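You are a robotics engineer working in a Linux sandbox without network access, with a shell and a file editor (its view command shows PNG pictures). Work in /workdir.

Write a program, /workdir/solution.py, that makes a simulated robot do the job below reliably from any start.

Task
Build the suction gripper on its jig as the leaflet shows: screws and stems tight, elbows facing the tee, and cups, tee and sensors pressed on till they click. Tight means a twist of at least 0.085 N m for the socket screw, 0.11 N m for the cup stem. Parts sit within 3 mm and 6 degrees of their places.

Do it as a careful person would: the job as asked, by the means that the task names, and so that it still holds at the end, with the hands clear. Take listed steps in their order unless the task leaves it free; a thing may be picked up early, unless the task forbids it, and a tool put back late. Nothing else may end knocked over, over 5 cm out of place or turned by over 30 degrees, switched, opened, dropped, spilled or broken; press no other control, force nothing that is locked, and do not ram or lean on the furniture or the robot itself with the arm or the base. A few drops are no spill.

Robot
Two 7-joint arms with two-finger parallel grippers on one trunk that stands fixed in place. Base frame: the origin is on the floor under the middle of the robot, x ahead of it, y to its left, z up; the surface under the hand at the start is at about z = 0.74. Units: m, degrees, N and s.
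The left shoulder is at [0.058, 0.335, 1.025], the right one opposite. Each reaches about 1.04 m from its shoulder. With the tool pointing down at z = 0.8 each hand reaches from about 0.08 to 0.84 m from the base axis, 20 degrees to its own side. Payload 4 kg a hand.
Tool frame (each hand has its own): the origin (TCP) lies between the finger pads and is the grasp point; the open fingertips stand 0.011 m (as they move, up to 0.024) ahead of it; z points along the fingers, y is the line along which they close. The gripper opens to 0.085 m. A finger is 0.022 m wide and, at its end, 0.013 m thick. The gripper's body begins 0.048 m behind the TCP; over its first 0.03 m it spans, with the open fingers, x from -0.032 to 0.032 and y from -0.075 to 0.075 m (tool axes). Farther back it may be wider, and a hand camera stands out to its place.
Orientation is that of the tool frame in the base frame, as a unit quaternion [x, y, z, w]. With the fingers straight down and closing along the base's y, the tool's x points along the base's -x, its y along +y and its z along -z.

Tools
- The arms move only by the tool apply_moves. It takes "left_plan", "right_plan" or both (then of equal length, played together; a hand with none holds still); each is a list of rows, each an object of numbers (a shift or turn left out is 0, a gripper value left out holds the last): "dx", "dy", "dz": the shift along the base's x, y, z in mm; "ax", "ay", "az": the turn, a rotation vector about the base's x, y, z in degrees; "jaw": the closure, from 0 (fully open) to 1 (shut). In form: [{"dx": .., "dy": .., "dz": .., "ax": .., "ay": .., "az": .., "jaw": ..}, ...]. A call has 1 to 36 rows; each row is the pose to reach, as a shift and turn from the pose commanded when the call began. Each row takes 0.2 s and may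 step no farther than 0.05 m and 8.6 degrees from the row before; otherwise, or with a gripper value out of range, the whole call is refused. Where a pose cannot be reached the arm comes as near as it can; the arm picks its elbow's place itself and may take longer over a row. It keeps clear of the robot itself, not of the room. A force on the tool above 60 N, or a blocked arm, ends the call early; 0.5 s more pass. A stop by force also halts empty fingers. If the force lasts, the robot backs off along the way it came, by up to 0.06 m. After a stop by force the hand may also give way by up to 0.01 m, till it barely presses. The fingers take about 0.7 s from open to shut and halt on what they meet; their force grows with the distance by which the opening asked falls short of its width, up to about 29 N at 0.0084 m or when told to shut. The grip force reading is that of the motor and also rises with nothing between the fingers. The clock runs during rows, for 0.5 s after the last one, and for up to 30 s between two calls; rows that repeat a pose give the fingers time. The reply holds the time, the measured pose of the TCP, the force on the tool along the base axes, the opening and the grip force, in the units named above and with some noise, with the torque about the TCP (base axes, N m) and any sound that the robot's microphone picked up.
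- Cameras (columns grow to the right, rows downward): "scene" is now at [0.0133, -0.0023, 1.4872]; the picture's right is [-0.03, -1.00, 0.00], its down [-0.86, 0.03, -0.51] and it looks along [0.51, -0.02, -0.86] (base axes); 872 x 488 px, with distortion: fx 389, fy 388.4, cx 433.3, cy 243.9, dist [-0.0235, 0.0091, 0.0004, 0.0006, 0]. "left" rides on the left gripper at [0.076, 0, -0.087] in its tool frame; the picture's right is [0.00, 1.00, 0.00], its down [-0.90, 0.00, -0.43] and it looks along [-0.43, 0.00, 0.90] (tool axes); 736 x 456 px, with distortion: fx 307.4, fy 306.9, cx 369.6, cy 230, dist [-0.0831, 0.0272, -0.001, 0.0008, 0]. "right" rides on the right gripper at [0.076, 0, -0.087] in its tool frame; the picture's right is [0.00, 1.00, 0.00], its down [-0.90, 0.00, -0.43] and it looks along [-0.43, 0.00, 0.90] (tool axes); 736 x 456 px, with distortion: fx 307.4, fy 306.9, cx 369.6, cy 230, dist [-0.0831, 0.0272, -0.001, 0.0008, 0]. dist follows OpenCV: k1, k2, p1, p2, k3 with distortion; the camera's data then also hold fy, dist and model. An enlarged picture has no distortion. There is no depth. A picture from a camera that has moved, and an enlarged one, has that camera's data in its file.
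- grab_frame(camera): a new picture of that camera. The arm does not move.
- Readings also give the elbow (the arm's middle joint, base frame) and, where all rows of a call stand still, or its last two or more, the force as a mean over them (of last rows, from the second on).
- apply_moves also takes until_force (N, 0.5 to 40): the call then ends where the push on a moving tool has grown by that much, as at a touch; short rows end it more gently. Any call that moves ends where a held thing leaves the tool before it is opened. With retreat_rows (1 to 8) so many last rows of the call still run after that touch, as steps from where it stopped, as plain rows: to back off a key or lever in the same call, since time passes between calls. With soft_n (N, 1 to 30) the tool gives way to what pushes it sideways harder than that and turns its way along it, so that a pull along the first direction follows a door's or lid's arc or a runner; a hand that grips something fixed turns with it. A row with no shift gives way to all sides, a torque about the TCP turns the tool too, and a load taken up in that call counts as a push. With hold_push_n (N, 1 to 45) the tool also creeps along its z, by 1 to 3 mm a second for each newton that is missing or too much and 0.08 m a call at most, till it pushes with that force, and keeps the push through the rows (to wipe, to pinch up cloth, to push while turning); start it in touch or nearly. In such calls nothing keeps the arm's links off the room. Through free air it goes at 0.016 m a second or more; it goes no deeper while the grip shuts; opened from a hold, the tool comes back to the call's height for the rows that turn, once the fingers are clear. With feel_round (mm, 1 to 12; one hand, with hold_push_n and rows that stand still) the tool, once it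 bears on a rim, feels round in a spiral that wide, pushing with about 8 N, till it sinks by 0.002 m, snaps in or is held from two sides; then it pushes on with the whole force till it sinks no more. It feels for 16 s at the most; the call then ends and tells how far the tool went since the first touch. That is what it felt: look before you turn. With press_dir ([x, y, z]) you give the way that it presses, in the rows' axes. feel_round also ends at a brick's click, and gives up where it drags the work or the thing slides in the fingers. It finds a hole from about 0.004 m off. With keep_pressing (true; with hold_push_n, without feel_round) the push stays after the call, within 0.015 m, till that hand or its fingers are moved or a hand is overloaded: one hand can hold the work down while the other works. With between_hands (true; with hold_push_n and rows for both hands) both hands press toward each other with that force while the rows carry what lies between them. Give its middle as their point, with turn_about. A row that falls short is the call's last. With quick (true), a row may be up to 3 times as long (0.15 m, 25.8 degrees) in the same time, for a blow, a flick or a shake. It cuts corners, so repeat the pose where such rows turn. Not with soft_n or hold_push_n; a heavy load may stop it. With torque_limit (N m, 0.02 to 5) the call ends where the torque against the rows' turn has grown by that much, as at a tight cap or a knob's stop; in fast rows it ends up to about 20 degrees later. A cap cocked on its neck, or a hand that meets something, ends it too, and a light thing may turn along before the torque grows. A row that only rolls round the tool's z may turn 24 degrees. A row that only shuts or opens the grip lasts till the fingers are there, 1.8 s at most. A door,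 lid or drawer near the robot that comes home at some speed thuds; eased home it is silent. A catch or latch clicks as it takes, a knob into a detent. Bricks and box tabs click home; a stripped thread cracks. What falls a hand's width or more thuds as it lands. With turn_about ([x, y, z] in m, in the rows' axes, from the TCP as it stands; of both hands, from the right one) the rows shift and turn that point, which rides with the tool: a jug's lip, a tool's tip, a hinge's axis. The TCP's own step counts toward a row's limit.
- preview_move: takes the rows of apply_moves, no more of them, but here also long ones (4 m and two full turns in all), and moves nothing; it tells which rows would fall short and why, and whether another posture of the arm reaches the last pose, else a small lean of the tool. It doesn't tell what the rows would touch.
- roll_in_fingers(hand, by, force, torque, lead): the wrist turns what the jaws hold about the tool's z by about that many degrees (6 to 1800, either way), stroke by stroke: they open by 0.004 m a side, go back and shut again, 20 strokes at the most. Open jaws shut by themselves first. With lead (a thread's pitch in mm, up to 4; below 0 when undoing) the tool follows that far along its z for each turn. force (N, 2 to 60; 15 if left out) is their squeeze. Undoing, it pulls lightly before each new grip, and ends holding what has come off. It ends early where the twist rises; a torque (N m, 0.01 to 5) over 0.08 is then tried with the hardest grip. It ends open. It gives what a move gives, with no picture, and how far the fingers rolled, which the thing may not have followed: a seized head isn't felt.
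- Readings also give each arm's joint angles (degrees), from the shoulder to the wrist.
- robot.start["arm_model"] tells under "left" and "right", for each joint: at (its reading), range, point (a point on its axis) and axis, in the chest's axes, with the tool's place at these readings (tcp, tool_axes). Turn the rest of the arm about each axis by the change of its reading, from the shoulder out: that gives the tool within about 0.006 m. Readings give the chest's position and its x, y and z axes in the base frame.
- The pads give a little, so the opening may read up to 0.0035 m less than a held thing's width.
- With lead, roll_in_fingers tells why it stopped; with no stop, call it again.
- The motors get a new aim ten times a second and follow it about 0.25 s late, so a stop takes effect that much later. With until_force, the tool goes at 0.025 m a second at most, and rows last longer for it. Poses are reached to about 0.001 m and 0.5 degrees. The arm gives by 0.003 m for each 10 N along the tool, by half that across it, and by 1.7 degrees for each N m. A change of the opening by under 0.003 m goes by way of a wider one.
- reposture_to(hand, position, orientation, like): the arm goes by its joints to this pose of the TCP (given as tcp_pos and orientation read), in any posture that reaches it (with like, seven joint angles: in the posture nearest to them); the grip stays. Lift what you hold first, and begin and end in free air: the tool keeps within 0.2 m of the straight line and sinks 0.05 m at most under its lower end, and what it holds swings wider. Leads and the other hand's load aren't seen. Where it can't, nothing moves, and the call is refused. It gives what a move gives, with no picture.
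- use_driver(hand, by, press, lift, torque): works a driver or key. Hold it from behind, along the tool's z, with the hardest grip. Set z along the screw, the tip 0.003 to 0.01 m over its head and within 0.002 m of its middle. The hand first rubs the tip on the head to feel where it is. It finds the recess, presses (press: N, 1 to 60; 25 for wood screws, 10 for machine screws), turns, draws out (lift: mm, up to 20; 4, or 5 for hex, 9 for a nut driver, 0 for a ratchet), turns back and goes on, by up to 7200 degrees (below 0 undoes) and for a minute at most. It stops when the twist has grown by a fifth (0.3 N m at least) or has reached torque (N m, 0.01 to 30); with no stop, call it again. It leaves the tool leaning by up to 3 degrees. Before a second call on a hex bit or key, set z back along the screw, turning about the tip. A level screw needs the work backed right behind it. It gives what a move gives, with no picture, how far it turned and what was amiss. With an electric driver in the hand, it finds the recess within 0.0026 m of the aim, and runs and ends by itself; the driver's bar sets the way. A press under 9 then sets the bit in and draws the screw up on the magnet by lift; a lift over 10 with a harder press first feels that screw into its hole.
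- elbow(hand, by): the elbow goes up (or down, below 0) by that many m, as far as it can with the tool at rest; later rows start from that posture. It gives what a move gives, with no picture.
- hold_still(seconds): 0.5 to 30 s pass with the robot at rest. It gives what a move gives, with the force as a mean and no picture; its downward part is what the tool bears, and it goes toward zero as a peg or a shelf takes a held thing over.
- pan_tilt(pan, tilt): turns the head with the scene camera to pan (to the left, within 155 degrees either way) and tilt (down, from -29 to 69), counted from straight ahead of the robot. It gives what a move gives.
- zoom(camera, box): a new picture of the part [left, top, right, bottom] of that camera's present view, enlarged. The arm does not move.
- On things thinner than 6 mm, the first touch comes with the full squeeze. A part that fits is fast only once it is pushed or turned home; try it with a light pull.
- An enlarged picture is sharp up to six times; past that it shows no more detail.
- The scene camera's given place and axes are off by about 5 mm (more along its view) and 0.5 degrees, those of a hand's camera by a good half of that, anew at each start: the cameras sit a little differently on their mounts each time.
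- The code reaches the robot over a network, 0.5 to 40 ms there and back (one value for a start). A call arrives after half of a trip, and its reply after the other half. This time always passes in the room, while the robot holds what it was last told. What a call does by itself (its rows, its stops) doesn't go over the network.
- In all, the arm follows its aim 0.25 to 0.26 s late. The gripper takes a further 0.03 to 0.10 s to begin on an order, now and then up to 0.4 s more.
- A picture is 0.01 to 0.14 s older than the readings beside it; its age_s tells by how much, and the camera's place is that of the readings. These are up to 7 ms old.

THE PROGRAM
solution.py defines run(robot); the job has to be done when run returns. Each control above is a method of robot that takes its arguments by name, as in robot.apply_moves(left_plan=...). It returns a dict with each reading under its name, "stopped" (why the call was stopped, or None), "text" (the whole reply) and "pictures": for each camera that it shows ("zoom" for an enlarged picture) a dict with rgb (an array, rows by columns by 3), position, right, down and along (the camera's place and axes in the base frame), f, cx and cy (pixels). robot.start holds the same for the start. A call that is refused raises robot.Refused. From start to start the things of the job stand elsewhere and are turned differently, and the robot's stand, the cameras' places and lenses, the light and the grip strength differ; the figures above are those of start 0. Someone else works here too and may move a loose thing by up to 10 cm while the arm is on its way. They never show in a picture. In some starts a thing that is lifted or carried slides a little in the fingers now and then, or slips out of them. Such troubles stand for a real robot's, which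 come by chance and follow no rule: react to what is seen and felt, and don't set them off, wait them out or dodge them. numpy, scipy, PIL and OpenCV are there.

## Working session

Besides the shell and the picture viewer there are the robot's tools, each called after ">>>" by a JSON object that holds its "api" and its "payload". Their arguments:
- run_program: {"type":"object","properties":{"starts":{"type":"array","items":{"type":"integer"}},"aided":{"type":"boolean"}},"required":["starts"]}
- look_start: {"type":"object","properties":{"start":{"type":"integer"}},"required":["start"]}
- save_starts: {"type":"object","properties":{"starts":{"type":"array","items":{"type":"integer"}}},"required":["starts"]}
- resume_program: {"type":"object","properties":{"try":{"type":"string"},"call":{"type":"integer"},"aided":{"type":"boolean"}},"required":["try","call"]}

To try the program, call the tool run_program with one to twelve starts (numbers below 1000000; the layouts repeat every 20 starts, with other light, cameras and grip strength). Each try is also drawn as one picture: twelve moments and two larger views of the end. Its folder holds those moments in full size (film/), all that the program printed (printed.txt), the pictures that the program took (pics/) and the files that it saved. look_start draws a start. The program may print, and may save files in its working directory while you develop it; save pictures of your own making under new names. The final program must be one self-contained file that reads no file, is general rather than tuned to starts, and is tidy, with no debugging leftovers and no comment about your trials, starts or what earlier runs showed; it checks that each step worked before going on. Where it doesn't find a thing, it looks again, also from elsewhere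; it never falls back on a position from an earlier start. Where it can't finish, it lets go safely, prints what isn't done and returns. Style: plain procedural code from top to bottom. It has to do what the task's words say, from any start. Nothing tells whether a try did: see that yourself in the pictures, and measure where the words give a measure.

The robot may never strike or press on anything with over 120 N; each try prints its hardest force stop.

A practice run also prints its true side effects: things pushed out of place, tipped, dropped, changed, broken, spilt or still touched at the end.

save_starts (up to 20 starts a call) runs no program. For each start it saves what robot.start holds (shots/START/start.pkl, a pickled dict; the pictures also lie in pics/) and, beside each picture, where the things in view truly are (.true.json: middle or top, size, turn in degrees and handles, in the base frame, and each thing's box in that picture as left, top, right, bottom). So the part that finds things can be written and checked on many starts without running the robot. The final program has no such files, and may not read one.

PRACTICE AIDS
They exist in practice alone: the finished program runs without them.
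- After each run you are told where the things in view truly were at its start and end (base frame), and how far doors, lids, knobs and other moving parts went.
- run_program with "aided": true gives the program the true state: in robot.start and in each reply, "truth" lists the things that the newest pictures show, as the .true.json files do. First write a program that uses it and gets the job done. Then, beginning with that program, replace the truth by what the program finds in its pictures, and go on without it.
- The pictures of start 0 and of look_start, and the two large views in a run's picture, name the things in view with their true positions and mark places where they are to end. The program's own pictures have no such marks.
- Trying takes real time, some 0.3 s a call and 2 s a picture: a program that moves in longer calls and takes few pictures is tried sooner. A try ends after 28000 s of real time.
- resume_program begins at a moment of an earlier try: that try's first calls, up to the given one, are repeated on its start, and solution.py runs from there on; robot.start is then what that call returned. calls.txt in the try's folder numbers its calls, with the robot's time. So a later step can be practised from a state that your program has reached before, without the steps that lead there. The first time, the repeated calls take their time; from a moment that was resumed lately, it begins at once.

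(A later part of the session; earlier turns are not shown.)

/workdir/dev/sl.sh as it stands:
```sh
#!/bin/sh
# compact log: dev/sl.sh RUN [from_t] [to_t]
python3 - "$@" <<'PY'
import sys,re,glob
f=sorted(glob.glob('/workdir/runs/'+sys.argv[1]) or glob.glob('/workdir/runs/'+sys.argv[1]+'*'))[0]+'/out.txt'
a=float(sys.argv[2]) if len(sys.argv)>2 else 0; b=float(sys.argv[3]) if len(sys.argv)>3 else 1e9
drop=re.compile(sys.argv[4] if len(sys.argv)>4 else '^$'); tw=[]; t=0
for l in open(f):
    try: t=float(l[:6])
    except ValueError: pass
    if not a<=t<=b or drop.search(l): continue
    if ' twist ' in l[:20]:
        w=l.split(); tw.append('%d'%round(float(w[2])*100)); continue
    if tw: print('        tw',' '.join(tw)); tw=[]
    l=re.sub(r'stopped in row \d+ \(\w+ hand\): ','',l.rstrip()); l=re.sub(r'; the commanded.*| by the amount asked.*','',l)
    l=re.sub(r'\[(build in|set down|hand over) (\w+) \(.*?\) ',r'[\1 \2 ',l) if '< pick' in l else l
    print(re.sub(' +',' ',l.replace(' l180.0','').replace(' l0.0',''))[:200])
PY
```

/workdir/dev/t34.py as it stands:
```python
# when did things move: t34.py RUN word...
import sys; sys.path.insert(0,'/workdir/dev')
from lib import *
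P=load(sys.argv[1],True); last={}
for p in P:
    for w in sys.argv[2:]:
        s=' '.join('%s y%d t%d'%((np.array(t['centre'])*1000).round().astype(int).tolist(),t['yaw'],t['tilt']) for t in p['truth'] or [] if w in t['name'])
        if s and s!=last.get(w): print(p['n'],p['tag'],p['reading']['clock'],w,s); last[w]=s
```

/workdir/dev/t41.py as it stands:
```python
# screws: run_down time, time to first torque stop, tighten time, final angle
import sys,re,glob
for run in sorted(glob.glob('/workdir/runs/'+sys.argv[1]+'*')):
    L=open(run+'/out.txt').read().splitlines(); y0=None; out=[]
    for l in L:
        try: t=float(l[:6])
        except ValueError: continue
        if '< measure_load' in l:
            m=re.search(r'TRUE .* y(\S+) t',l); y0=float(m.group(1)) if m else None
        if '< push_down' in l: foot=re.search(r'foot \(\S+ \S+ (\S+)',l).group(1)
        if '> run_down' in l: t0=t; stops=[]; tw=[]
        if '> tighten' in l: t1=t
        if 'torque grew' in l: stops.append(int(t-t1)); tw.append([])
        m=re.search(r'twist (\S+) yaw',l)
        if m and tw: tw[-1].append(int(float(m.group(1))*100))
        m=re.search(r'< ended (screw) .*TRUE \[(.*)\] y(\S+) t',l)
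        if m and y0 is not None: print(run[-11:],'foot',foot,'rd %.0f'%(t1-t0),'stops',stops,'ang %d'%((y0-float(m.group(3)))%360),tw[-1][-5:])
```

```bash
cd /workdir; python3 dev/ev.py 031 2>/dev/null | cut -c1-420; tail -32 runs/031_start66/out.txt | cut -c1-190
```

```text
031_start64 1031s bl:65 do1:35 do2:24 ba:26 sc1:120[204°] sc2:150[207°] st1:86[-6°] st2:88[-3°] el1:39 el2:30 sp1:27 sp2:25 cu1:25 cu2:24 te:46 se1:53[clickF,2tries] se2:43 ask el=1.30 ask el=0.56 ask ba=2.92 ask ba=0.98 ask ba=0.98 ask ba=0.82 ask ba=0.78 | The gripper is built.
031_start65 1029s bl:55 do1:22 do2:22 ba:36 sc1:133[207°] sc2:204[215°] st1:88[-8°] st2:88[-8°] el1:28 el2:39 sp1:67[lookF,pickF,search] sp2:39 cu1:24 cu2:24 te:45 se1:33 se2:40 ask el=0.71 ask el=-0.30 ask ba=-0.22 | The gripper is built.
031_start66 196s bl:63 do1:34 do2:23 ba:25 sc1:29 | STOPPED BY ValueError('zero-size array to reduction operation maximum which has no identity')
031_start67 1170s bl:61 do1:33 do2:22 ba:24 sc1:118[LEFT,208°] sc2:174[LEFT,207°] st1:90[-4°] st2:157[insF,search,thud,-5°] el1:124[lookF,pickF,search,3tries] el2:39 sp1:26 sp2:77[sd,search] cu1:27 cu2:25 te:61[feel,3tries] se1:30 se2:39 ask el=0.71 ask el=-1.30 ask ba=-0.45 | The gripper is built.
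031_start68 1356s bl:67 do1:34 do2:24 ba:24 sc1:322[211°] sc2:137[197°] st1:91[-7°] st2:185[insF,search,thud,ho,-6°] el1:28 el2:45 sp1:28 sp2:27 cu1:25 cu2:23 te:49 se1:33 se2:39 ask el=4.24 ask el=4.80 ask el=0.68 ask el=-0.94 ask ba=1.86 ask ba=0.02 | The gripper is built.
031_start69 3000s bl:85[pickF,feel,3tries] do1:38 do2:22 ba:30[2tries] sc1:124[203°] sc2:2678[LEFT,thud,insF,search,exF12,lookF,pickF,search,exF37,lookF,pickF,search,exF49] | STOPPED BY RuntimeError('dev time cap')
031_start70 1078s bl:114[LEFT,insF,search] do1:37 do2:22 ba:24 sc1:187[LEFT,207°] sc2:130[LEFT,214°] st1:92[-7°] st2:84[-7°] el1:40 el2:31 sp1:26 sp2:25 cu1:24 cu2:26 te:59[feel,3tries] se1:34 se2:38 ask el=1.01 ask el=-1.57 ask ba=-1.04 ask ba=1.24 ask ba=0.55 | The gripper is built.
031_start71 1080s bl:64 do1:37 do2:22 ba:24 sc1:118[211°] sc2:119[BLOCK,76°] st1:85[-10°] st2:270[LEFT,insF,search,sd,search,ho,-4°] el1:30 el2:34 sp1:35 sp2:25 cu1:24 cu2:25 te:47 se1:36 se2:40 ask el=0.27 ask el=-0.28 ask ba=-0.48 | The gripper is built.
031_start72 1006s bl:70[2tries] do1:30[2tries] do2:34 ba:34[3tries] sc1:142[LEFT,207°] sc2:138[208°] st1:88[-4°] st2:92[2tries,-7°] el1:91[lookF,pickF,search] el2:28 sp1:25 sp2:26 cu1:25 cu2:23 te:45 se1:30 se2:44 ask el=0.77 ask el=-0.19 ask ba=-0.42 | The gripper is built.
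031_start73 1001s bl:67 do1:35 do2:23 ba:23 sc1:120[LEFT,208°] sc2:121[205°] st1:90[-8°] st2:87[-9°] el1:43 el2:37 sp1:26 sp2:26 cu1:37 cu2:39 te:46 se1:31 se2:37 ask el=-0.51 ask el=-0.36 ask ba=0.80 ask ba=-0.20 | The gripper is built.
031_start74 1130s bl:62 do1:38 do2:23 ba:24 sc1:120[LEFT,203°] sc2:199[LEFT,insF,search,ho,LEFT,206°] st1:103[-11°] st2:155[LEFT,insF,search,-3°] el1:40 el2:88[insF,sd,search] sp1:24 sp2:26 cu1:23 cu2:25 te:46 se1:32 se2:37 ask el=0.86 ask el=0.51 ask ba=-1.83 ask ba=0.11 | The gripper is built.
031_start75 1172s bl:66 do1:37 do2:23 ba:154[LEFT,insF,unseen2,search,sd,search] sc1:140[LEFT,205°] sc2:117[LEFT,208°] st1:87[-8°] st2:87[-4°] el1:38 el2:98 sp1:73[insF,search,LEFT] sp2:27 cu1:23 cu2:26 te:46 se1:30 se2:35 ask el=1.07 ask el=-0.26 ask ba=-1.50 ask ba=0.48 | The gripper is built.
                        ~~~~~~~~^^^^^^
  File "solution.py", line 2095, in g
    try: r=f(*a,**k)
           ~^^^^^^^^
  File "solution.py", line 1983, in build_in
    elif bring_home(name, grip):
         ~~~~~~~~~~^^^^^^^^^^^^
  File "solution.py", line 1950, in bring_home
    kind, done = kind_of(name), fetch_and_insert(name, grip)
                                ~~~~~~~~~~~~~~~~^^^^^^^^^^^^
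  File "solution.py", line 1945, in fetch_and_insert
    return (grip.use == "build in" or (grip.use == "hand over" and hand_over())) and insert()
                                                                                     ~~~~~~^^
  File "solution.py", line 2095, in g
    try: r=f(*a,**k)
           ~^^^^^^^^
  File "solution.py", line 1795, in insert
    measure_load(picture)
    ~~~~~~~~~~~~^^^^^^^^^
  File "solution.py", line 2095, in g
    try: r=f(*a,**k)
           ~^^^^^^^^
  File "solution.py", line 1527, in measure_load
    pads, length = contact()
                   ~~~~~~~^^
  File "solution.py", line 1518, in contact
    depths = points[abs(points[:, 1]) > abs(points[:, 1]).max() - 0.3, 2]
                                        ~~~~~~~~~~~~~~~~~~~~~^^
    return umr_maximum(a, axis, None, out, keepdims, initial, where)
ValueError: zero-size array to reduction operation maximum which has no identity
 196.8 end block dowel 1 dowel 2 bar
```

```bash
cd /workdir; dev/sl.sh 031_start69 330 470 'zzz' | cut -c1-210 | head -70; python3 dev/t34.py 031_start69 screw | tail; grep -n -B12 -A12 "60 N\|blocked" runs/031_start71/out.txt | cut -c1-200
```

```text
 333.6 fit matched pic32 (366.0 233.1 745.0 y-1.9) 1.64
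 333.6 < look left screw 2 = True (366.0 233.1 745.0 y-1.9) TRUE [-1.0, -1.1, 0.0] y-92.0 t0
 337.9 < pick screw 2 [build in left 9.60 14] = True
 337.9 < way_out left = [[0, 0, 4] [0, 0, 14]]
 339.5 > insert #170
 341.7 ! #171 left (380.7 188.0 834.0 y46.2 l179.6) F [-1.3, 0.1, 1.4] op 0.00 heard: thud the held thing left the tool one
 341.7 < carry (460.0 -30.5 878.4 y61.6) = False
 341.7 < insert = False
 341.7 > search #171 screw 2 []
 356.0 spots [pic33] [240, 137, 746] [435, 284, 746] [435, 86, 746] [240, 167, 746]
 356.0 > examine #175 screw 2 [239.7, 136.8, 746.0]
 367.4 < examine = [0.06 (257.6 134.9 760.0 y-180.0)] TRUE [202.4, -202.9, 76.0] y68.0 t0 6s
 367.4 > examine #183 screw 2 [434.7, 283.8, 746.0]
 389.6 < examine = [0.08 (438.7 261.2 760.0 y179.9)] TRUE [21.3, -329.2, 76.0] y68.0 t0 6s
 389.6 > examine #191 screw 2 [434.7, 85.8, 746.0]
 409.0 < examine = [0.13 (445.8 73.1 742.8 y87.1 l82.0)] TRUE [13.7, -151.0, 81.8] y68.0 t0 6s
 409.0 > examine #199 screw 2 [239.7, 166.8, 746.0]
 428.3 < examine = [0.05 (256.4 158.8 742.8 y86.3 l82.0)] TRUE [203.0, -236.7, 81.8] y68.0 t0 5s
 441.3 spots [pic42 pic43 pic44 pic45 pic46 pic47] [456, -135, 836]
 441.3 > examine #215 screw 2 [456.4, -134.8, 836.0]
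 457.4 < examine = [0.15 (447.1 -134.4 847.9 y161.2 l139.0)] TRUE [6.7, 68.6, -14.3] y68.0 t0 8s
262 examine 2850.8 screw [133, 139, 50] y-34 t81 [460, -68, 826] y68 t0
265 examine 2882.4 screw [133, 139, 50] y-34 t80 [460, -68, 826] y68 t0
266 examine 2895.5 screw [133, 139, 50] y-34 t81 [460, -68, 826] y68 t0
267 examine 2902.4 screw [133, 139, 50] y-33 t81 [460, -68, 826] y68 t0
268 examine 2915.9 screw [133, 139, 50] y-34 t80 [460, -68, 826] y68 t0
270 examine 2938.8 screw [133, 139, 50] y-34 t81 [460, -68, 826] y68 t0
271 examine 2945.8 screw [133, 139, 50] y-33 t81 [460, -68, 826] y68 t0
272 spots_from_hand 2965.6 screw [133, 139, 50] y-34 t81 [460, -68, 826] y68 t0
273 spots_from_hand 2972.2 screw [133, 139, 50] y-34 t80 [460, -68, 826] y68 t0
276 examine 2995.4 screw [133, 139, 50] y-33 t81 [460, -68, 826] y68 t0
135- 282.2   twist 0.12 yaw -247.41 op 8.80
136- 283.0   twist 0.12 yaw -250.05 op 8.80
137- 283.7   twist 0.14 yaw -252.34 op 8.80
138- 284.4   twist 0.14 yaw -254.89 op 8.80
139- 285.1   twist 0.17 yaw -257.50 op 8.80
140- 285.1  < tighten = True 
141- 287.0  < ended screw 1 TRUE [-1.4, -0.3, 0.0] y76.0 t0
142- 288.6 < build_in = True 3s
143- 288.6 > build_in #141 screw 2
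144- 288.6  < choose_grip screw 2 = [build in left (325.2 265.4 783.9 y47.6 l180.0) 9.60 14] 
145- 299.4      fit matched pic29 (325.8 264.8 745.0 y3.0 l0.0) 1.72
146- 299.4   < look left screw 2 = True (325.8 264.8 745.0 y3.0 l0.0) TRUE [0.2, 1.2, 0.0] y-87.0 t0 
147: 303.6   ! #149 left (324.7 265.3 785.7 y48.1 l179.7) F [-0.7, 0.3, 3.4] op 8.60 stopped in row 1 (left hand): the force on the tool passed its limit at 60 N (the readings are from after the  
148- 303.6  < pick screw 2 [build in left (325.2 265.4 783.9 y47.6 l180.0) 9.60 14] = True 
149- 303.6  < way_out left = [[0, 0, 4] [0, 0, 14]] 
150- 305.2  > insert #150
151- 309.6   < carry (408.9 17.8 879.7 y62.0 l180.0) = True 
152- 309.6      fit measure_load [pic30] share 0.76
153- 309.6   < measure_load pic30 = None (0.4 -0.1 40.7 y45.0 l179.7) prior (0.5 -0.0 40.7 y45.0 l180.0) TRUE [-0.1, -0.0, 0.2] y-91.0 t2 
154- 309.6      fit sight_assembly [pic30] share 0.85
155- 309.6   < sight_assembly pic30 screw 2 . = True 
156- 314.3    ! #154 left (408.7 18.6 862.8 y59.2 l179.5) F [0.2, 0.0, -0.2] op 8.60 stopped in row 13 (left hand): force; the commanded pose now lies on the row's line, as far along as the tool  
157- 314.3   < push_down 19 5 = None foot (409.1 19.0 822.1 y14.3 l0.3) 
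158- 322.4    ! #155 left (410.0 19.4 860.3 y123.8 l179.7) F [-0.4, 1.2, 4.4] op 8.30  {'hold_push_n': 4.0}
159- 326.6    < is_fast left = True 
```

```bash
cd /workdir; awk '$1>314 && $1<410' runs/031_start71/out.txt | cut -c1-230; sed -n 148,180p runs/031_start71/calls.txt | cut -c1-200; python3 dev/t41.py 031
```

```text
 314.3    ! #154 left (408.7 18.6 862.8 y59.2 l179.5) F [0.2, 0.0, -0.2] op 8.60 stopped in row 13 (left hand): force; the commanded pose now lies on the row's line, as far along as the tool  
 314.3   < push_down 19 5 = None foot (409.1 19.0 822.1 y14.3 l0.3) 
 322.4    ! #155 left (410.0 19.4 860.3 y123.8 l179.7) F [-0.4, 1.2, 4.4] op 8.30  {'hold_push_n': 4.0}
 326.6    < is_fast left = True 
 326.6   < start_thread left = True 
 326.6  < insert = True 
 326.6  > run_down #159 left screw 2
 387.9  < run_down = None 
 387.9  > tighten #175 left screw 2
 402.8   ! #184 left (408.9 25.2 855.2 y95.2 l179.7) F [-0.4, 0.6, 0.2] op 9.40 stopped in row 4 (left hand): the torque grew by the amount asked one 
 403.5   twist 0.11 yaw -87.24 op 9.40
 404.3   twist 0.11 yaw -89.68 op 9.40
 405.0   twist 0.19 yaw -92.11 op 9.40
 405.0  < tighten = True 
 406.8  < ended screw 2 TRUE [0.5, 0.1, 0.0] y-167.0 t0
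 408.5 < build_in = True 
 408.5 > build_in #192 stem 1
 408.5  < choose_grip stem 1 = [build in left (382.6 213.9 799.4 y62.6 l180.0) 8.88 14] 
148 302.4 s apply_moves
149 303.6 s apply_moves
150 305.2 s apply_moves
151 309.6 s apply_moves
152 309.6 s zoom
153 311.1 s apply_moves
154 314.3 s apply_moves
155 322.4 s apply_moves
156 323.5 s apply_moves
157 324.6 s apply_moves
158 325.7 s apply_moves
159 326.6 s apply_moves
160 327.6 s apply_moves
161 328.5 s apply_moves
162 333.6 s apply_moves
163 338.4 s apply_moves
164 343.9 s apply_moves
165 348.7 s apply_moves
166 353.9 s apply_moves
167 358.8 s apply_moves
168 364.0 s apply_moves
169 368.9 s apply_moves
170 374.2 s apply_moves
171 379.1 s apply_moves
172 384.8 s apply_moves
173 385.7 s apply_moves
174 386.6 s apply_moves
175 387.9 s apply_moves
176 389.2 s apply_moves
177 392.7 s apply_moves
178 393.8 s apply_moves
179 394.9 s apply_moves
180 397.4 s apply_moves
031_start64 foot 821.8 rd 67 stops [6] ang 204 [0, 15, 13, 12, 15]
031_start64 foot 821.9 rd 61 stops [28, 34] ang 207 [9, 9, 13, 12, 16]
031_start65 foot 823.5 rd 69 stops [5] ang 207 [3, 7, 10, 16, 13]
031_start65 foot 823.5 rd 62 stops [15, 36, 49, 65, 82, 98] ang 215 [11, 16]
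031_start67 foot 823.0 rd 67 stops [6] ang 208 [12, 16, 20]
031_start67 foot 821.4 rd 52 stops [8, 28, 59, 77] ang 207 [7, 16, 16]
031_start68 foot 820.9 rd 67 stops [5, 26, 45, 51, 70, 88, 104, 124, 141, 156, 176, 193, 209] ang 211 [9, 14, 14, 13]
031_start68 foot 822.8 rd 62 stops [33] ang 197 [5, 18]
031_start69 foot 822.4 rd 70 stops [6] ang 203 [9, 7, 4, 13, 17]
031_start70 foot 820.0 rd 54 stops [18, 57, 72, 87] ang 207 [6, 13, 10, 20]
031_start70 foot 821.7 rd 60 stops [25] ang 214 [11, 14, 12, 16]
031_start71 foot 822.8 rd 66 stops [5] ang 211 [12, 12, 14, 14, 17]
031_start71 foot 822.1 rd 61 stops [14] ang 76 [11, 11, 19]
031_start72 foot 820.9 rd 64 stops [6, 19, 31] ang 207 [6, 16, 16]
031_start72 foot 823.0 rd 63 stops [6, 26] ang 208 [9, 13, 16]
031_start73 foot 822.6 rd 69 stops [6] ang 208 [14, 17]
031_start73 foot 821.3 rd 68 stops [6] ang 205 [1, 10, 10, 16]
031_start74 foot 821.5 rd 68 stops [6] ang 203 [5, 16, 15]
031_start74 foot 822.9 rd 69 stops [8] ang 206 [5, 11, 24]
031_start75 foot 821.3 rd 61 stops [18, 31] ang 205 [10, 13, 13, 14, 13]
031_start75 foot 821.2 rd 64 stops [6] ang 208 [6, 12, 11, 15, 14]
```

```bash
cd /workdir; awk '$1>168' runs/031_start66/out.txt | grep -v "^  File\|^    " | cut -c1-230 | head -50; dev/sl.sh 031_start67 490 660 'fit|sight' | cut -c1-220; dev/sl.sh 031_start68 690 800 'fit|sight' | cut -c1-220
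```

```text
 179.7      fit matched pic26 (377.8 257.6 745.0 y9.5 l0.0) 1.65
 179.7   < look left screw 1 = True (377.8 257.6 745.0 y9.5 l0.0) TRUE [0.2, -0.6, -0.0] y-81.0 t0 
 183.7  < pick screw 1 [build in left (377.7 255.8 783.9 y54.2 l180.0) 9.60 14] = True 
 183.7  < way_out left = [[0, 0, 4] [0, 0, 14]] 
 185.4  > insert #99
 190.1   < carry (461.2 -17.5 878.1 y61.0 l180.0) = True 
 190.1      fit measure_load [pic27] share 0.40
 190.1      fit measure_load [pic27] share 0.77
 190.1      fit measure_load [pic27] share 0.77
 190.1   < measure_load pic27 = None (-3.6 -0.0 46.3 y45.0 l179.9) prior (-3.4 -0.0 46.3 y45.0 l180.0) TRUE [1.1, 2.8, 4.4] y-88.0 t0 
 190.1      fit sight_assembly [pic27] share 0.78
 190.1   < sight_assembly pic27 screw 1 . = True 
 194.4    ! #103 left (462.2 -15.1 871.6 y61.1 l179.8) F [-0.3, 1.4, 0.2] op 8.30 stopped in row 11 (left hand): force; the commanded pose now lies on the row's line, as far along as the tool  
 194.4   < push_down 19 5 = None foot (460.3 -18.3 825.3 y16.1 l0.3) 
Traceback (most recent call last):
ValueError: zero-size array to reduction operation maximum which has no identity
 196.8 end block dowel 1 dowel 2 bar
 490.1 ! #255 left (458.9 -54.5 878.6 y124.7 l179.8) F [0.7, 0.0, 3.7] op 8.80 {'hold_push_n': 4.0}
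 494.4 < is_fast left = True
 494.4 < start_thread left = True
 494.4 < insert = True
 494.4 > run_down #259 left stem 1
 531.7 < run_down = None
 531.7 > tighten #270 left stem 1
 538.1 ! #275 left (460.3 -54.1 860.9 y-44.9 l179.9) F [1.7, -1.5, 0.2] op 16.80 the torque grew
        tw 14 15 13 14 21
 541.8 < tighten = True
 543.6 < ended stem 1 TRUE [-0.7, -0.5, 0.5] y-87.0 t0
 545.3 < build_in = True 3s
 545.3 > build_in #285 stem 2
 545.3 < choose_grip stem 2 = [build in left (429.3 263.5 799.4 y79.4) 8.88 14]
 556.6 < look left stem 2 = True (429.3 263.2 747.0 y6.8) TRUE [-0.3, 0.8, 0.0] y-86.0 t0
 560.9 < pick stem 2 [build in left 8.88 14] = True
 560.9 < way_out left = [[0, 0, 4] [0, 0, 14]]
 562.5 > insert #294
 562.5 < carry (460.2 55.6 890.9 y59.8) = False
 562.5 < insert = False
 562.5 > search #294 stem 2 []
 579.1 ! #297 left (374.6 263.0 940.6 y179.9 l179.9) F [-0.4, -0.1, 0.2] op 85.40 heard: thud
 579.1 spots [pic36] [379, 269, 760] [331, 365, 746]
 579.1 > examine #298 stem 2 [378.5, 269.1, 760.0]
 590.4 < examine = [1.13 (371.6 266.9 753.0 y8.5 l0.3)] TRUE [0.2, -0.9, 1.0] y-21.0 t0 20s
 590.4 < search = True 20s
 590.4 < choose_grip stem 2 = [build in left (371.9 266.8 805.3 y68.5 l179.7) 8.88 14]
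 621.6 < look left stem 2 = True (371.6 267.4 753.0 y9.1 l0.3) TRUE [0.3, -1.4, 1.0] y-21.0 t0
 626.1 < pick stem 2 [build in left 8.88 14] = True
 626.1 < way_out left = [[0, 0, 4] [0, 0, 14]]
 627.7 > insert #315
 631.8 < carry (460.0 55.2 891.3 y59.8) = True
 631.8 < measure_load pic40 = None (-0.3 0.2 52.2 y60.3 l179.7) prior (0.4 0.0 52.3 y60.0) TRUE [-0.1, 0.4, 0.8] y-44.0 t0
 635.9 ! #319 left (459.2 55.7 879.5 y60.3 l179.6) F [-0.8, -0.1, 0.7] op 8.90 force
 635.9 < push_down 12.50 5 = None foot (458.9 55.3 827.3 y-0.0)
 644.0 ! #320 left (460.1 54.9 877.0 y125.1 l179.6) F [-0.7, 1.1, 6.3] op 8.90 {'hold_push_n': 4.0}
 649.3 < is_fast left = True
 649.3 < start_thread left = True
 649.3 < insert = True
 649.3 > run_down #325 left stem 2
 711.8 < run_down = None
 711.8 > tighten #477 left stem 1
 718.8 ! #482 left (360.3 -104.1 861.0 y-45.4 l179.7) F [0.8, -0.1, 0.0] op 17.80 the torque grew
        tw 13 14 21
 721.0 < tighten = True
 722.9 < ended stem 1 TRUE [0.0, -0.5, 0.5] y-75.0 t0
 724.6 < build_in = True 3s
 724.6 > build_in #490 stem 2
 724.6 < choose_grip stem 2 = [build in left (340.2 228.4 799.4 y55.9) 8.88 14]
 734.6 < look left stem 2 = True (340.7 228.9 747.0 y26.4) TRUE [-0.7, -0.9, 0.0] y-64.0 t0
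 738.9 < pick stem 2 [build in left 8.88 14] = True
 738.9 < way_out left = [[0, 0, 4] [0, 0, 14]]
 740.5 > insert #499
 740.5 < carry (358.7 5.4 891.4 y45.6) = False
 740.5 < insert = False
 740.5 > search #499 stem 2 []
 755.8 ! #502 left (285.7 229.2 938.8 y-179.9) F [0.6, -0.5, -1.0] op 85.20 heard: thud
 755.8 spots [pic36] [248, 271, 746] [224, 307, 746] [200, 199, 746]
 755.8 > examine #503 stem 2 [247.5, 271.4, 746.0]
 768.3 < examine = [1.15 (258.1 262.8 752.1 y-120.5 l95.9)] TRUE [-0.2, 1.1, -1.5] y44.0 t98 15s
 768.3 < search = True 15s
 768.3 < choose_grip stem 2 = [hand over right (248.3 271.2 768.0 y139.5) 19.50 14]
 799.8 < look right stem 2 = True (257.6 264.2 752.1 y-119.7 l95.9) TRUE [0.5, -0.1, -1.5] y44.0 t98
```

```bash
cd /workdir; sed -n 290,298p runs/031_start67/calls.txt; grep -n -B3 -A8 "spacer 1" runs/031_start75/out.txt | sed -n '/pick spacer 1/,+12p' | cut -c1-220 | head -30; cat > solution.py <<'EOF'
def run(robot):
    print(robot.start["text"])
    for _ in range(4):
        r = robot.hold_still(seconds=0.5)
        print(r["clock"], r["left_opening"], r["left_gripper_force"], r["left_wrist_force"], r["stopped"])
    r = robot.apply_moves(left_plan=[{"jaw": 1}])
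    print(r["text"])
    r = robot.grab_frame(camera="left")
EOF
python3 - <<'EOF'
import glob,re
for f in sorted(glob.glob('/workdir/runs/0[23]*/out.txt')):
    L=open(f).read().splitlines()
    for i,l in enumerate(L):
        if '< insert = False' in l and '> search' in L[i+1] and not any('left the tool' in x or 'FORCED' in x for x in L[i-9:i]):
            print(f.split('/')[-2],l[:7],[x.strip()[:90] for x in L[i-2:i]],[x.strip()[-60:] for x in L[i+2:i+4] if '!' in x])
EOF
```

```text
290 556.6 s zoom
291 558.1 s apply_moves
292 560.0 s apply_moves
293 560.9 s apply_moves
294 562.5 s apply_moves
295 564.1 s apply_moves
296 577.6 s reposture_to
297 579.1 s apply_moves
298 579.1 s zoom
373: 896.4  < pick spacer 1 [build in right (587.0 -12.2 765.8 y29.9 l180.0) 15.84 14] = True 
374- 896.4  < way_out right = [[0, 0, 4] [0, 0, 14]] 
375- 898.0  > insert #433
376- 898.0   < carry (409.2 -6.6 907.9 y89.0 l180.0) = False 
377- 898.0  < insert = False 
378: 898.0  > search #433 spacer 1 []
379- 899.1   ! #434 right (591.2 -9.9 829.4 y30.0 l179.1) F [-0.2, 1.0, 3.1] op 0.10 stopped in row 3 (right hand): the held thing left the tool one 
380- 909.3     spots [pic61] [594, -18, 746]
381: 909.3   > examine #438 spacer 1 [594.1, -17.8, 746.0]
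382- 919.3   < examine = [1.39 (594.0 -17.4 740.0 y-0.0 l0.0)] TRUE [0.0, -0.6, 0.0] y107.0 t0 
383- 919.3  < search = True 2s
384: 919.3  < choose_grip spacer 1 = [build in right (594.0 -17.4 765.8 y30.0 l180.0) 15.84 14] 
385- 928.4      fit matched pic64 (595.4 -17.6 740.0 y-0.1 l0.0) 1.52
387: 932.6  < pick spacer 1 [build in right (594.0 -17.4 765.8 y30.0 l180.0) 15.84 14] = True 
388- 932.6  < way_out right = [[0, 0, 4] [0, 0, 14]] 
389- 934.2  > insert #455
390- 938.3   < carry (409.2 -6.5 907.6 y89.0 l180.0) = True 
391- 938.3      fit measure_load [pic65] share 0.72
392- 938.3   < measure_load pic65 = None (-0.5 -0.0 25.7 y30.0 l179.6) prior (0.0 0.0 25.6 y30.0 l180.0) TRUE [-0.3, 0.3, 0.1] y164.0 t0 
393- 938.3      fit sight_assembly [pic65] share 0.88
394: 938.3   < sight_assembly pic65 spacer 1 . = True 
395- 944.1   < push_down 22.50 5 = None foot (408.8 -6.2 854.0 y58.7 l0.2) 
396- 944.1  < insert = True 
397- 945.9       fit sight_assembly [pic66] share 0.87
398: 945.9    < sight_assembly pic66 spacer 1 . = True 
399- 945.9      fit match seen_on_assembly 0.61
022_start12  697.1  ['697.1  > insert #353', '697.1   < carry (359.8 155.8 907.8 y89.5 l180.0) = False'] ['pped in row 1 (right hand): the held thing left the tool one']
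026_start40  422.2  ['422.2  > insert #218', '422.2   < carry (395.8 50.8 869.5 y-29.0 l180.0) = False'] ['opped in row 1 (left hand): the held thing left the tool one']
031_start67  562.5  ['562.5  > insert #294', '562.5   < carry (460.2 55.6 890.9 y59.8 l180.0) = False'] ['40.6 y179.9 l179.9) F [-0.4, -0.1, 0.2] op 85.40 heard: thud']
031_start68  740.5  ['740.5  > insert #499', '740.5   < carry (358.7 5.4 891.4 y45.6 l180.0) = False'] ['8.8 y-179.9 l180.0) F [0.6, -0.5, -1.0] op 85.20 heard: thud']
031_start75  898.0  ['898.0  > insert #433', '898.0   < carry (409.2 -6.6 907.9 y89.0 l180.0) = False'] ['pped in row 3 (right hand): the held thing left the tool one']
```

>>> {"api": "resume_program", "payload": {"try": "031_start67", "call": 294, "aided": true}}

```text
start 67: the program ran to its end; ended at 591 s after 6 calls; force stops 0; side effects: twin stem0 is still touched; picture: runs/032_start67/film.png
truly, at the start (base frame, m): head block middle [0.595, -0.129, 0.76], turned -88.0 degrees; cross bar middle [0.619, 0.014, 0.76], turned -88.0 degrees; dowel pin middle [0.383, 0.152, 0.757], turned -86.0 degrees; banjo elbow middle [0.348, -0.195, 0.746], turned 111.0 degrees; brass spacer middle [0.688, -0.187, 0.745], turned -161.0 degrees; dowel pin middle [0.438, 0.156, 0.757], turned -86.0 degrees; banjo elbow middle [0.53, -0.272, 0.746], turned -132.0 degrees; brass spacer middle [0.472, -0.132, 0.745], turned 36.0 degrees; socket screw middle [0.374, 0.26, 0.755], turned -86.0 degrees; socket screw middle [0.379, 0.206, 0.755], turned -86.0 degrees; cup stem middle [0.429, 0.264, 0.772], turned -86.0 degrees; cup stem middle [0.433, 0.21, 0.772], turned -86.0 degrees; suction cup middle [0.48, -0.342, 0.749], turned 49.0 degrees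; suction cup middle [0.678, -0.113, 0.749], turned 23.0 degrees; plate sensor middle [0.484, 0.268, 0.773], turned -86.0 degrees; plate sensor middle [0.488, 0.214, 0.773], turned -86.0 degrees
truly, at the end (base frame, m): head block middle [0.46, 0.0, 0.802], turned -92.0 degrees; cross bar middle [0.46, 0.0, 0.826], turned -90.0 degrees; banjo elbow middle [0.348, -0.195, 0.746], turned 111.0 degrees; brass spacer middle [0.688, -0.187, 0.745], turned -161.0 degrees; banjo elbow middle [0.53, -0.272, 0.746], turned -132.0 degrees; brass spacer middle [0.472, -0.132, 0.745], turned 36.0 degrees; socket screw middle [0.46, 0.018, 0.827], turned 89.0 degrees; socket screw middle [0.459, -0.018, 0.826], turned 68.0 degrees; cup stem middle [0.429, 0.264, 0.786], turned -86.0 degrees; cup stem middle [0.46, -0.055, 0.848], turned 58.0 degrees; suction cup middle [0.48, -0.342, 0.749], turned 49.0 degrees; suction cup middle [0.678, -0.113, 0.749], turned 23.0 degrees; plate sensor middle [0.484, 0.268, 0.773], turned -86.0 degrees; plate sensor middle [0.488, 0.214, 0.773], turned -86.0 degrees; tube tee middle [0.545, 0.178, 0.765], turned -86.0 degrees; parts rack middle [0.46, 0.212, 0.765], turned -86.0 degrees
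clock: 585.9
left_tcp_pos: [0.4294, 0.2633, 0.8125]
left_orientation: [0.756, 0.655, 0.002, -0.001]
left_wrist_force: [-0.1, 0.3, -0.4]
left_ft_torque: [0.0, -0.01, 0.0]
left_opening: 0.0089
left_gripper_force: 39.3
left_joint angles: [-14.8, 35.4, -35.4, 117.3, 33.6, 37.6, -125.0]
left_elbow: [0.2936, 0.3991, 1.3707]
right_tcp_pos: [0.3699, -0.45, 0.9801]
right_orientation: [0.259, 0.966, 0.001, 0.002]
right_wrist_force: [-0.2, 0.5, 0.0]
right_ft_torque: [0.01, -0.03, -0.03]
right_opening: 0.0529
right_gripper_force: 0.1
right_joint angles: [-74.2, 18.2, -66.4, 109.9, 18.6, 63.6, 150.3]
right_elbow: [0.0859, -0.4554, 1.4278]
left joints allow a turn about the tool's z of: [340.0, -150.0]
chest position: [0.0003, -0.0002, 1.0245]
chest axes: [[1.0, 0.0, 0.0], [0.0, 1.0, 0.0], [0.0, 0.0, 1.0]]
head pan, tilt: [-5.5, 57.1]
586.9 0.0089 39.9 [0.2, -0.1, -0.7] None
587.9 0.0089 39.9 [0.1, 0.5, -0.3] None
588.9 0.0089 39.4 [1.2, 0.2, -1.3] None
589.9 0.0089 39.7 [0.0, 0.5, -1.0] None
clock: 590.6
left_tcp_pos: [0.4293, 0.2632, 0.8122]
left_orientation: [0.756, 0.655, 0.001, -0.001]
left_wrist_force: [0.3, 0.2, -0.7]
left_mean force: [-0.04, -0.01, -0.45]
left_ft_torque: [-0.01, 0.01, 0.0]
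left_opening: 0.0089
left_gripper_force: 39.6
left_joint angles: [-14.8, 35.4, -35.4, 117.3, 33.6, 37.6, -125.0]
left_elbow: [0.2936, 0.3991, 1.3707]
right_tcp_pos: [0.37, -0.45, 0.9801]
right_orientation: [0.259, 0.966, 0.001, 0.002]
right_wrist_force: [-0.4, 0.8, 0.2]
right_mean force: [-0.28, 0.17, -0.09]
right_ft_torque: [0.0, 0.02, -0.03]
right_opening: 0.0529
right_gripper_force: 0.1
right_joint angles: [-74.2, 18.2, -66.4, 109.9, 18.6, 63.6, 150.3]
right_elbow: [0.0859, -0.4554, 1.4278]
left joints allow a turn about the tool's z of: [340.0, -150.0]
chest position: [0.0003, -0.0002, 1.0245]
chest axes: [[1.0, 0.0, 0.0], [0.0, 1.0, 0.0], [0.0, 0.0, 1.0]]
head pan, tilt: [-5.5, 57.1]
```

```bash
cd /workdir; grep -n "#171" runs/031_start69/out.txt | cut -c1-260; grep -n "search\|< pick\|< look" runs/031_start69/out.txt | awk '$2>330' | cut -c1-170; for r in 025 026 030 031; do python3 dev/ev.py $r 2>/dev/null | grep -o "[a-z][a-z][12]\?:[0-9]\{3,4\}\[[^]]*\]\|^0.._start[0-9]*\|| .*" | awk -F'[:[]' '/^0/{r=$0} /^\|/{if(n) print "   ",r,$0; n=0} !/^0/&&!/^\|/&&$2>520{print r,substr($0,1,150); n=1}'; done; grep -n "holding()" src/*.py
```

```text
172: 341.7    ! #171 left (380.7 188.0 834.0 y46.2 l179.6) F [-1.3, 0.1, 1.4] op 0.00 heard: thud stopped in row 6 (left hand): the held thing left the tool one 
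175: 341.7  > search #171 screw 2 []
168: 333.6   < look left screw 2 = True (366.0 233.1 745.0 y-1.9 l0.0) TRUE [-1.0, -1.1, 0.0] y-92.0 t0 
169: 337.9  < pick screw 2 [build in left (363.7 232.1 783.9 y43.5 l180.0) 9.60 14] = True 
175: 341.7  > search #171 screw 2 []
205: 643.2  < search = True 99s
208: 680.1   < look right screw 2 = False (294.8 -87.9 762.4 y-137.1 l156.3) TRUE [161.2, 20.3, 72.8] y68.0 t0 
209: 681.4  < pick screw 2 [set down right (303.9 -88.0 771.9 y9.1 l165.0) 9.82 14] = False 
210: 681.4  > search #298 screw 2 [[298.8, -88.3, 753.2]]
295:1650.4  < search = True 352s
298:1673.0   < look right screw 2 = False (295.2 -112.8 759.9 y-142.3 l151.7) TRUE [160.8, 42.3, 74.9] y68.0 t0 
299:1674.3  < pick screw 2 [set down right (303.4 -107.5 769.8 y36.5 l165.0) 9.68 14] = False 
300:1674.3  > search #648 screw 2 [[298.8, -88.3, 753.2] [299.2, -110.3, 751.1]]
433:    if name not in THINGS and not (search(name, failures) or search(name, [])):
438:  File "solution.py", line 1209, in search
025_start29 st1:524[F!,insF,search,exF14,FAILED]
    025_start29 | Not done: stem 1 is not built in; elbow 1 is not built in; spacer 1 is not built in; cup 1 is not built in
025_start30 bl:554[F!2,insF,unseen2,search,sd,search,pickF,sd,search,lookF,pickF,search,sd,search,pickF9,sd,search,sd,search]
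025_start30 ba:981[F!,insF,search,F!,insF,unseen2,search,pickF,search2,exF16,FAILED]
    025_start30 | Not done: bar is not built in; screw 1 is not built in; screw 2 is not built in; stem 1 is not built in; stem 2 is not built in; elbow 1 is not built in; elbow 2 is not built in; spacer 1 is not built
025_start32 do1:528[sd,search,sd,search,sd,search,sd,search,sd,search,sd,search,sd,search,sd,search,ho,F!,insF,search,FAILED]
    025_start32 | Not done: dowel 1 is not built in; screw 1 is not built in; elbow 1 is not built in; elbow 2 is not built in; spacer 1 is not built in; spacer 2 is not built in; cup 1 is not built in; cup 2 is not bu
025_start33 st2:532[F!,insF,search,exF14,FAILED]
    025_start33 | Not done: stem 2 is not built in; elbow 2 is not built in; spacer 2 is not built in; cup 2 is not built in
025_start34 te:554[F!,insF,unseen2,search,exF10,FAILED]
    025_start34 | STOPPED BY RuntimeError('dev time cap')
025_start36 ba:820[F!,insF,search2,thud,exF4,search,exF4,FAILED]
    025_start36 | Not done: bar is not built in; screw 1 is not built in; screw 2 is not built in; stem 1 is not built in; stem 2 is not built in; elbow 1 is not built in; elbow 2 is not built in; spacer 1 is not built
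025_start37 do1:541[F!,insF,search,exF2,sd,search,ho,insF,sd,search,exF,sd,search,exF,sd,search,exF,sd,search,exF,ho,FAILED,sd]
025_start37 ba:968[F!,insF,search,sd,search,LEFT,F!,insF,search,pickF,search,pickF,search,pickF,search,sd,search,sd,search,sd,search,sd,search,pickF3,sd,search,pi
    025_start37 | Not done: dowel 1 is not built in; bar is not built in; screw 1 is not built in; screw 2 is not built in; stem 1 is not built in; stem 2 is not built in; elbow 1 is not built in; elbow 2 is not built 
025_start38 do1:524[F!,insF,search,exF21,FAILED]
025_start38 do2:523[F!,insF,search,sd,search,ho,insF,sd,search,sd,search,sd,search,sd,search,sd,search,sd,search,sd,search,FAILED]
    025_start38 | Not done: dowel 1 is not built in; dowel 2 is not built in; bar is not built in; screw 1 is not built in; screw 2 is not built in; stem 1 is not built in; stem 2 is not built in; elbow 1 is not built 
026_start40 st1:702[F!,insF,search,exF2,sd,search,ho,threadF2,feel,threadF,FAILED,sd]
    026_start40 | STOPPED BY RuntimeError('dev time cap')
026_start41 cu2:663[thud,F!,insF,search,exF13,search,exF6,FAILED]
    026_start41 | Not done: cup 2 is not built in
026_start43 st1:679[F!,insF,search,exF14,FAILED]
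026_start43 te:598[F!,insF,unseen2,search,sd,search,exF,ho,F!,insF,search,ho,feel,3tries]
    026_start43 | STOPPED BY RuntimeError('dev time cap')
026_start46 st1:683[F!,insF,search,sd,search,ho,threadF2,feel,threadF4,feel,threadF,7tries,insF,sd,search,ho,threadF4,FAILED,sd]
026_start46 st2:659[F!,insF,search,threadF7,7tries,insF,sd,search,ho,threadF7,7tries,insF,sd,search,FAILED]
    026_start46 | Not done: stem 1 is not built in; stem 2 is not built in; elbow 1 is not built in; elbow 2 is not built in; spacer 1 is not built in; spacer 2 is not built in; cup 1 is not built in; cup 2 is not buil
026_start48 do2:682[F!,insF,unseen2,search,ho,LEFT,thud,hoF,search,exF17,gripNone,PUSH,search,exF6,FAILED]
    026_start48 | Not done: dowel 2 is not built in; elbow 1 is not built in; elbow 2 is not built in; spacer 1 is not built in; spacer 2 is not built in; cup 1 is not built in; cup 2 is not built in; tee is not built 
026_start49 sp2:535[thud,F!,insF,search,exF6,sd,search]
026_start49 te:889[F!,insF,search,exF,pickF2,search,exF,sd,search,ho,F!,insF,search,exF,sd,search,exF,ho]
    026_start49 | STOPPED BY RuntimeError('dev time cap')
026_start50 sc2:535[F!,insF,search,sd,search,ho,208°]
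026_start50 st1:674[F!,insF,unseen2,search,exF2,gripNone,PUSH,search,exF,gripNone,PUSH,search,exF,gripNone,PUSH,search,exF,gripNone,FAILED]
    026_start50 | STOPPED BY RuntimeError('dev time cap')
026_start51 te:551[F!,insF,search,F!,insF,search,sd,search,ho]
    026_start51 | STOPPED BY RuntimeError('dev time cap')
030_start62 sp2:1947[feel,3tries,unseen4,search,exF27,pickF,lookF,pickF,search,exF33,search,exF22]
    030_start62 | STOPPED BY RuntimeError('dev time cap')
031_start69 sc2:2678[LEFT,thud,insF,search,exF12,lookF,pickF,search,exF37,lookF,pickF,search,exF49]
    031_start69 | STOPPED BY RuntimeError('dev time cap')
src/g_handling.py:10:def holding():
src/g_handling.py:106:        if posture(hand, goal) is None or not holding():
src/g_handling.py:116:            return holding()
src/g_handling.py:176:        if goal is None or not holding():
src/g_handling.py:181:    if holding():
src/g_handling.py:287:    if holding():
src/g_handling.py:289:    if not (holding() and arrived(taker, goal) and close_on(taker, width)):
src/h_building.py:59:        if STATE["clicked"] or not holding():
src/h_building.py:62:    return STATE["clicked"] or (holding() and is_fast(hand))
src/h_building.py:75:    if holding() and is_fast(hand):
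src/h_building.py:102:        if not holding() or presses == 2:
src/h_building.py:115:        elif sunk < part.inside and attempt >= 2 and holding():
src/h_building.py:117:        elif 3 < sunk < depth - 1.5 and kind not in THREADS and holding():
src/h_building.py:119:        if STATE["clicked"] or not holding():
src/h_building.py:263:    if not done and holding():
src/z_run.py:58:    if LOAD and holding():
```

```bash
cd /workdir; dev/sl.sh 030_start62 580 612 'fit|sight' | cut -c1-220; echo; dev/sl.sh 031_start71 495 640 'fit|sight' | cut -c1-220 | head -40; echo; dev/sl.sh 031_start74 870 925 'fit|sight' | cut -c1-200 | head -30; echo;  dev/sl.sh 031_start75 765 870 'fit|sight' | cut -c1-200 | head -20
```

```text
 588.2 < look left stem 2 = True (388.7 311.5 747.0 y-14.1) TRUE [-0.7, 0.5, -0.0] y-103.0 t0
 592.7 < pick stem 2 [build in left 8.88 14] = True
 592.7 < way_out left = [[0, 0, 4] [0, 0, 14]]
 594.3 > insert #308
 598.7 < carry (409.9 54.6 891.4 y59.7) = True
 598.7 < measure_load pic36 = None (-0.5 0.4 52.4 y89.2 l179.7) prior (-0.2 0.0 52.4 y90.0) TRUE [4.8, 9.3, -10.5] y-119.0 t25
 601.7 ! #312 left (410.8 55.2 888.4 y58.7 l179.9) F [-0.4, -0.3, -1.5] op 8.80 force
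 601.7 < push_down 12.50 5 = None foot (410.8 54.7 836.0 y-30.6 l0.2)
 604.0 < measure_load pic37 = None (-13.7 0.1 56.3 y89.6 l162.0) prior (-13.9 0.0 56.3 y90.0 l162.0) TRUE [9.7, 17.2, -3.2] y-121.0 t39
 608.8 < push_down 12.50 5 = None foot (410.7 55.0 820.4 y-30.6 l0.1)

 504.5 < look left stem 2 = True (381.1 269.2 747.0 y3.6) TRUE [-0.1, -0.2, 0.0] y-87.0 t0
 508.8 < pick stem 2 [build in left 8.88 14] = True
 508.8 < way_out left = [[0, 0, 4] [0, 0, 14]]
 510.4 > insert #243
 512.7 ! #244 left (390.7 200.6 816.0 y62.5 l179.9) F [-0.3, 0.1, 0.3] op 0.00 the held thing left the tool one
 512.7 < carry (409.7 55.7 891.2 y59.5) = False
 512.7 < insert = False
 512.7 > search #244 stem 2 []
 527.8 spots [pic36] [406, 257, 760]
 527.8 > examine #248 stem 2 [405.6, 257.4, 760.0]
 538.8 < examine = [1.11 (402.4 267.9 765.9 y17.4 l98.0)] TRUE [1.0, -0.1, -0.4] y-172.0 t98 19s
 538.8 < search = True 20s
 538.8 < choose_grip stem 2 = [set down left (399.7 242.8 778.4 y-176.4 l165.0) 50.36 14] 2s
 568.3 < look left stem 2 = True (401.4 268.1 765.9 y17.6 l98.0) TRUE [1.9, -0.4, -0.4] y-172.0 t98
 573.4 < pick stem 2 [set down left 50.36 14] = True
 573.4 < way_out left = [[0, 0, 4] [-13.0, -0.9, 58.6]]
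 577.5 > set_down #265
 592.7 < carry (597.9 300.4 796.0 y138.7) 20 = True 2s
 596.6 ! #268 left (598.6 300.4 766.5 y138.5 l179.8) F [-0.6, 0.1, 0.9] op 50.30 force
 598.4 < set_down = None 5s
 598.4 > search #270 stem 2 []
 616.4 spots [pic40] [608, 312, 746] [614, 447, 746]
 616.4 > examine #274 stem 2 [607.8, 312.4, 746.0]
 626.9 < examine = [1.10 (615.5 320.9 751.1 y-28.0 l98.0)] TRUE [-1.1, -1.4, 0.3] y143.0 t98 20s
 626.9 < search = True 20s
 626.9 < choose_grip stem 2 = [hand over left (607.0 311.3 766.6 y-131.5) 19.50 14]

 874.7 < push_down 35.50 5 = None foot (463.1 55.3 840.8 y-92.5 l0.3)
 874.7 < insert = True
 877.0 < seen_on_assembly pic56 elbow 2 = (463.3 55.6 841.4 y-92.0 l0.1) seat (463.3 54.9 842.5 y-92.8) TRUE [0.0, 0.9, 0.0] y-92.0 t0
 877.0 < inspect right elbow 2 3 = (463.3 55.6 841.4 y-92.0 l0.1)
 877.0 < build_in = True 12s
 877.0 > build_in #389 spacer 1
 877.0 < choose_grip spacer 1 = [build in right (536.1 -129.5 765.8 y-15.0) 15.84 14]
 883.4 < look right spacer 1 = True (535.3 -129.9 740.0 y-0.1) TRUE [-0.3, -0.1, 0.0] y-117.0 t0
 887.7 < pick spacer 1 [build in right 15.84 14] = True
 887.7 < way_out right = [[0, 0, 4] [0, 0, 14]]
 889.4 > insert #398
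 893.8 < carry (457.9 -55.3 908.1 y87.2) = True
 893.8 < measure_load pic58 = None (-0.5 -0.1 26.1 y-15.1) prior (0.4 0.0 26.1 y-15.0) TRUE [-0.1, 0.8, 0.8] y-15.0 t0
 899.5 < push_down 22.50 5 = None foot (458.5 -55.2 853.7 y102.4 l0.1)
 899.5 < insert = True
 901.4 < seen_on_assembly pic59 spacer 1 = (459.0 -54.5 854.6 y88.0) seat (458.9 -54.5 855.5 y88.0) TRUE [0.1, 0.5, -0.5] y-15.0 t0
 901.4 < inspect right spacer 1 3 = (459.0 -54.5 854.6 y88.0)
 901.4 < build_in = True 3s
 901.4 > build_in #405 spacer 2
 901.4 < choose_grip spacer 2 = [build in right (684.2 -139.2 765.8 y0.2) 15.84 14]
 908.9 < look right spacer 2 = True (683.5 -139.6 740.0 y0.3) TRUE [0.5, -0.4, -0.0] y-173.0 t0
 913.1 < pick spacer 2 [build in right 15.84 14] = True
 913.1 < way_out right = [[0, 0, 4] [0, 0, 14]]
 914.8 > insert #414
 920.0 < carry (462.6 55.4 907.8 y88.0) = True
 920.0 < measure_load pic61 = None (0.3 -0.0 25.9 y-0.0 l179.9) prior (0.0 0.0 25.8 y-0.0) TRUE [-0.5, 0.7, 0.2] y-86.0 t0

 772.5 < push_down 35.50 5 = None foot (408.2 -5.2 841.1 y88.4 l0.3)
 772.5 < insert = True
 774.4 < seen_on_assembly pic50 elbow 1 = (408.2 -5.1 842.4 y87.2) seat (408.2 -5.0 842.5 y88.3) TRUE [0.6, 0.2, 0.0] y88.0 t0
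 774.4 < inspect right elbow 1 3 = (408.2 -5.1 842.4 y87.2)
 774.4 < build_in = True 4s
 774.4 > build_in #372 elbow 2
 774.4 < choose_grip elbow 2 = [build in right (559.8 -181.0 765.8 y54.3) 17.70 14]
 783.6 < look right elbow 2 = True (559.9 -180.5 740.0 y53.2) TRUE [0.0, 1.0, -0.5] y54.0 t0
 787.7 < pick elbow 2 [build in right 17.70 14] = True
 787.7 < way_out right = [[0, 0, 4] [0, 0, 14]]
 789.3 > insert #381
 795.0 < carry (411.3 105.0 907.5 y-91.7) = True
 795.0 < measure_load pic52 = None (0.2 -0.0 25.6 y-0.4 l179.8) prior (0.1 0.0 25.5 y-0.0) TRUE [-0.2, 0.0, -0.4] y-91.0 t0
 803.2 < push_down 35.50 5 = None foot (412.1 104.2 840.9 y-92.0 l0.1)
 803.2 < insert = True
 805.5 < seen_on_assembly pic53 elbow 2 = (412.2 102.9 845.2 y-92.0 l0.1) seat (412.1 103.0 842.5 y-91.9) TRUE [0.1, 1.8, 0.0] y-92.0 t0
 805.5 < inspect right elbow 2 3 = (412.2 102.9 845.2 y-92.0 l0.1)
 805.5 < choose_grip elbow 2 = [build in left (412.2 102.9 871.0 y-92.0 l179.9) 17.70 14]
 830.6 < look left elbow 2 = True (411.8 103.9 845.2 y-91.6 l0.1) TRUE [0.4, 0.9, -2.6] y-92.0 t0
 834.8 < pick elbow 2 [build in left 17.70 14] = True
```

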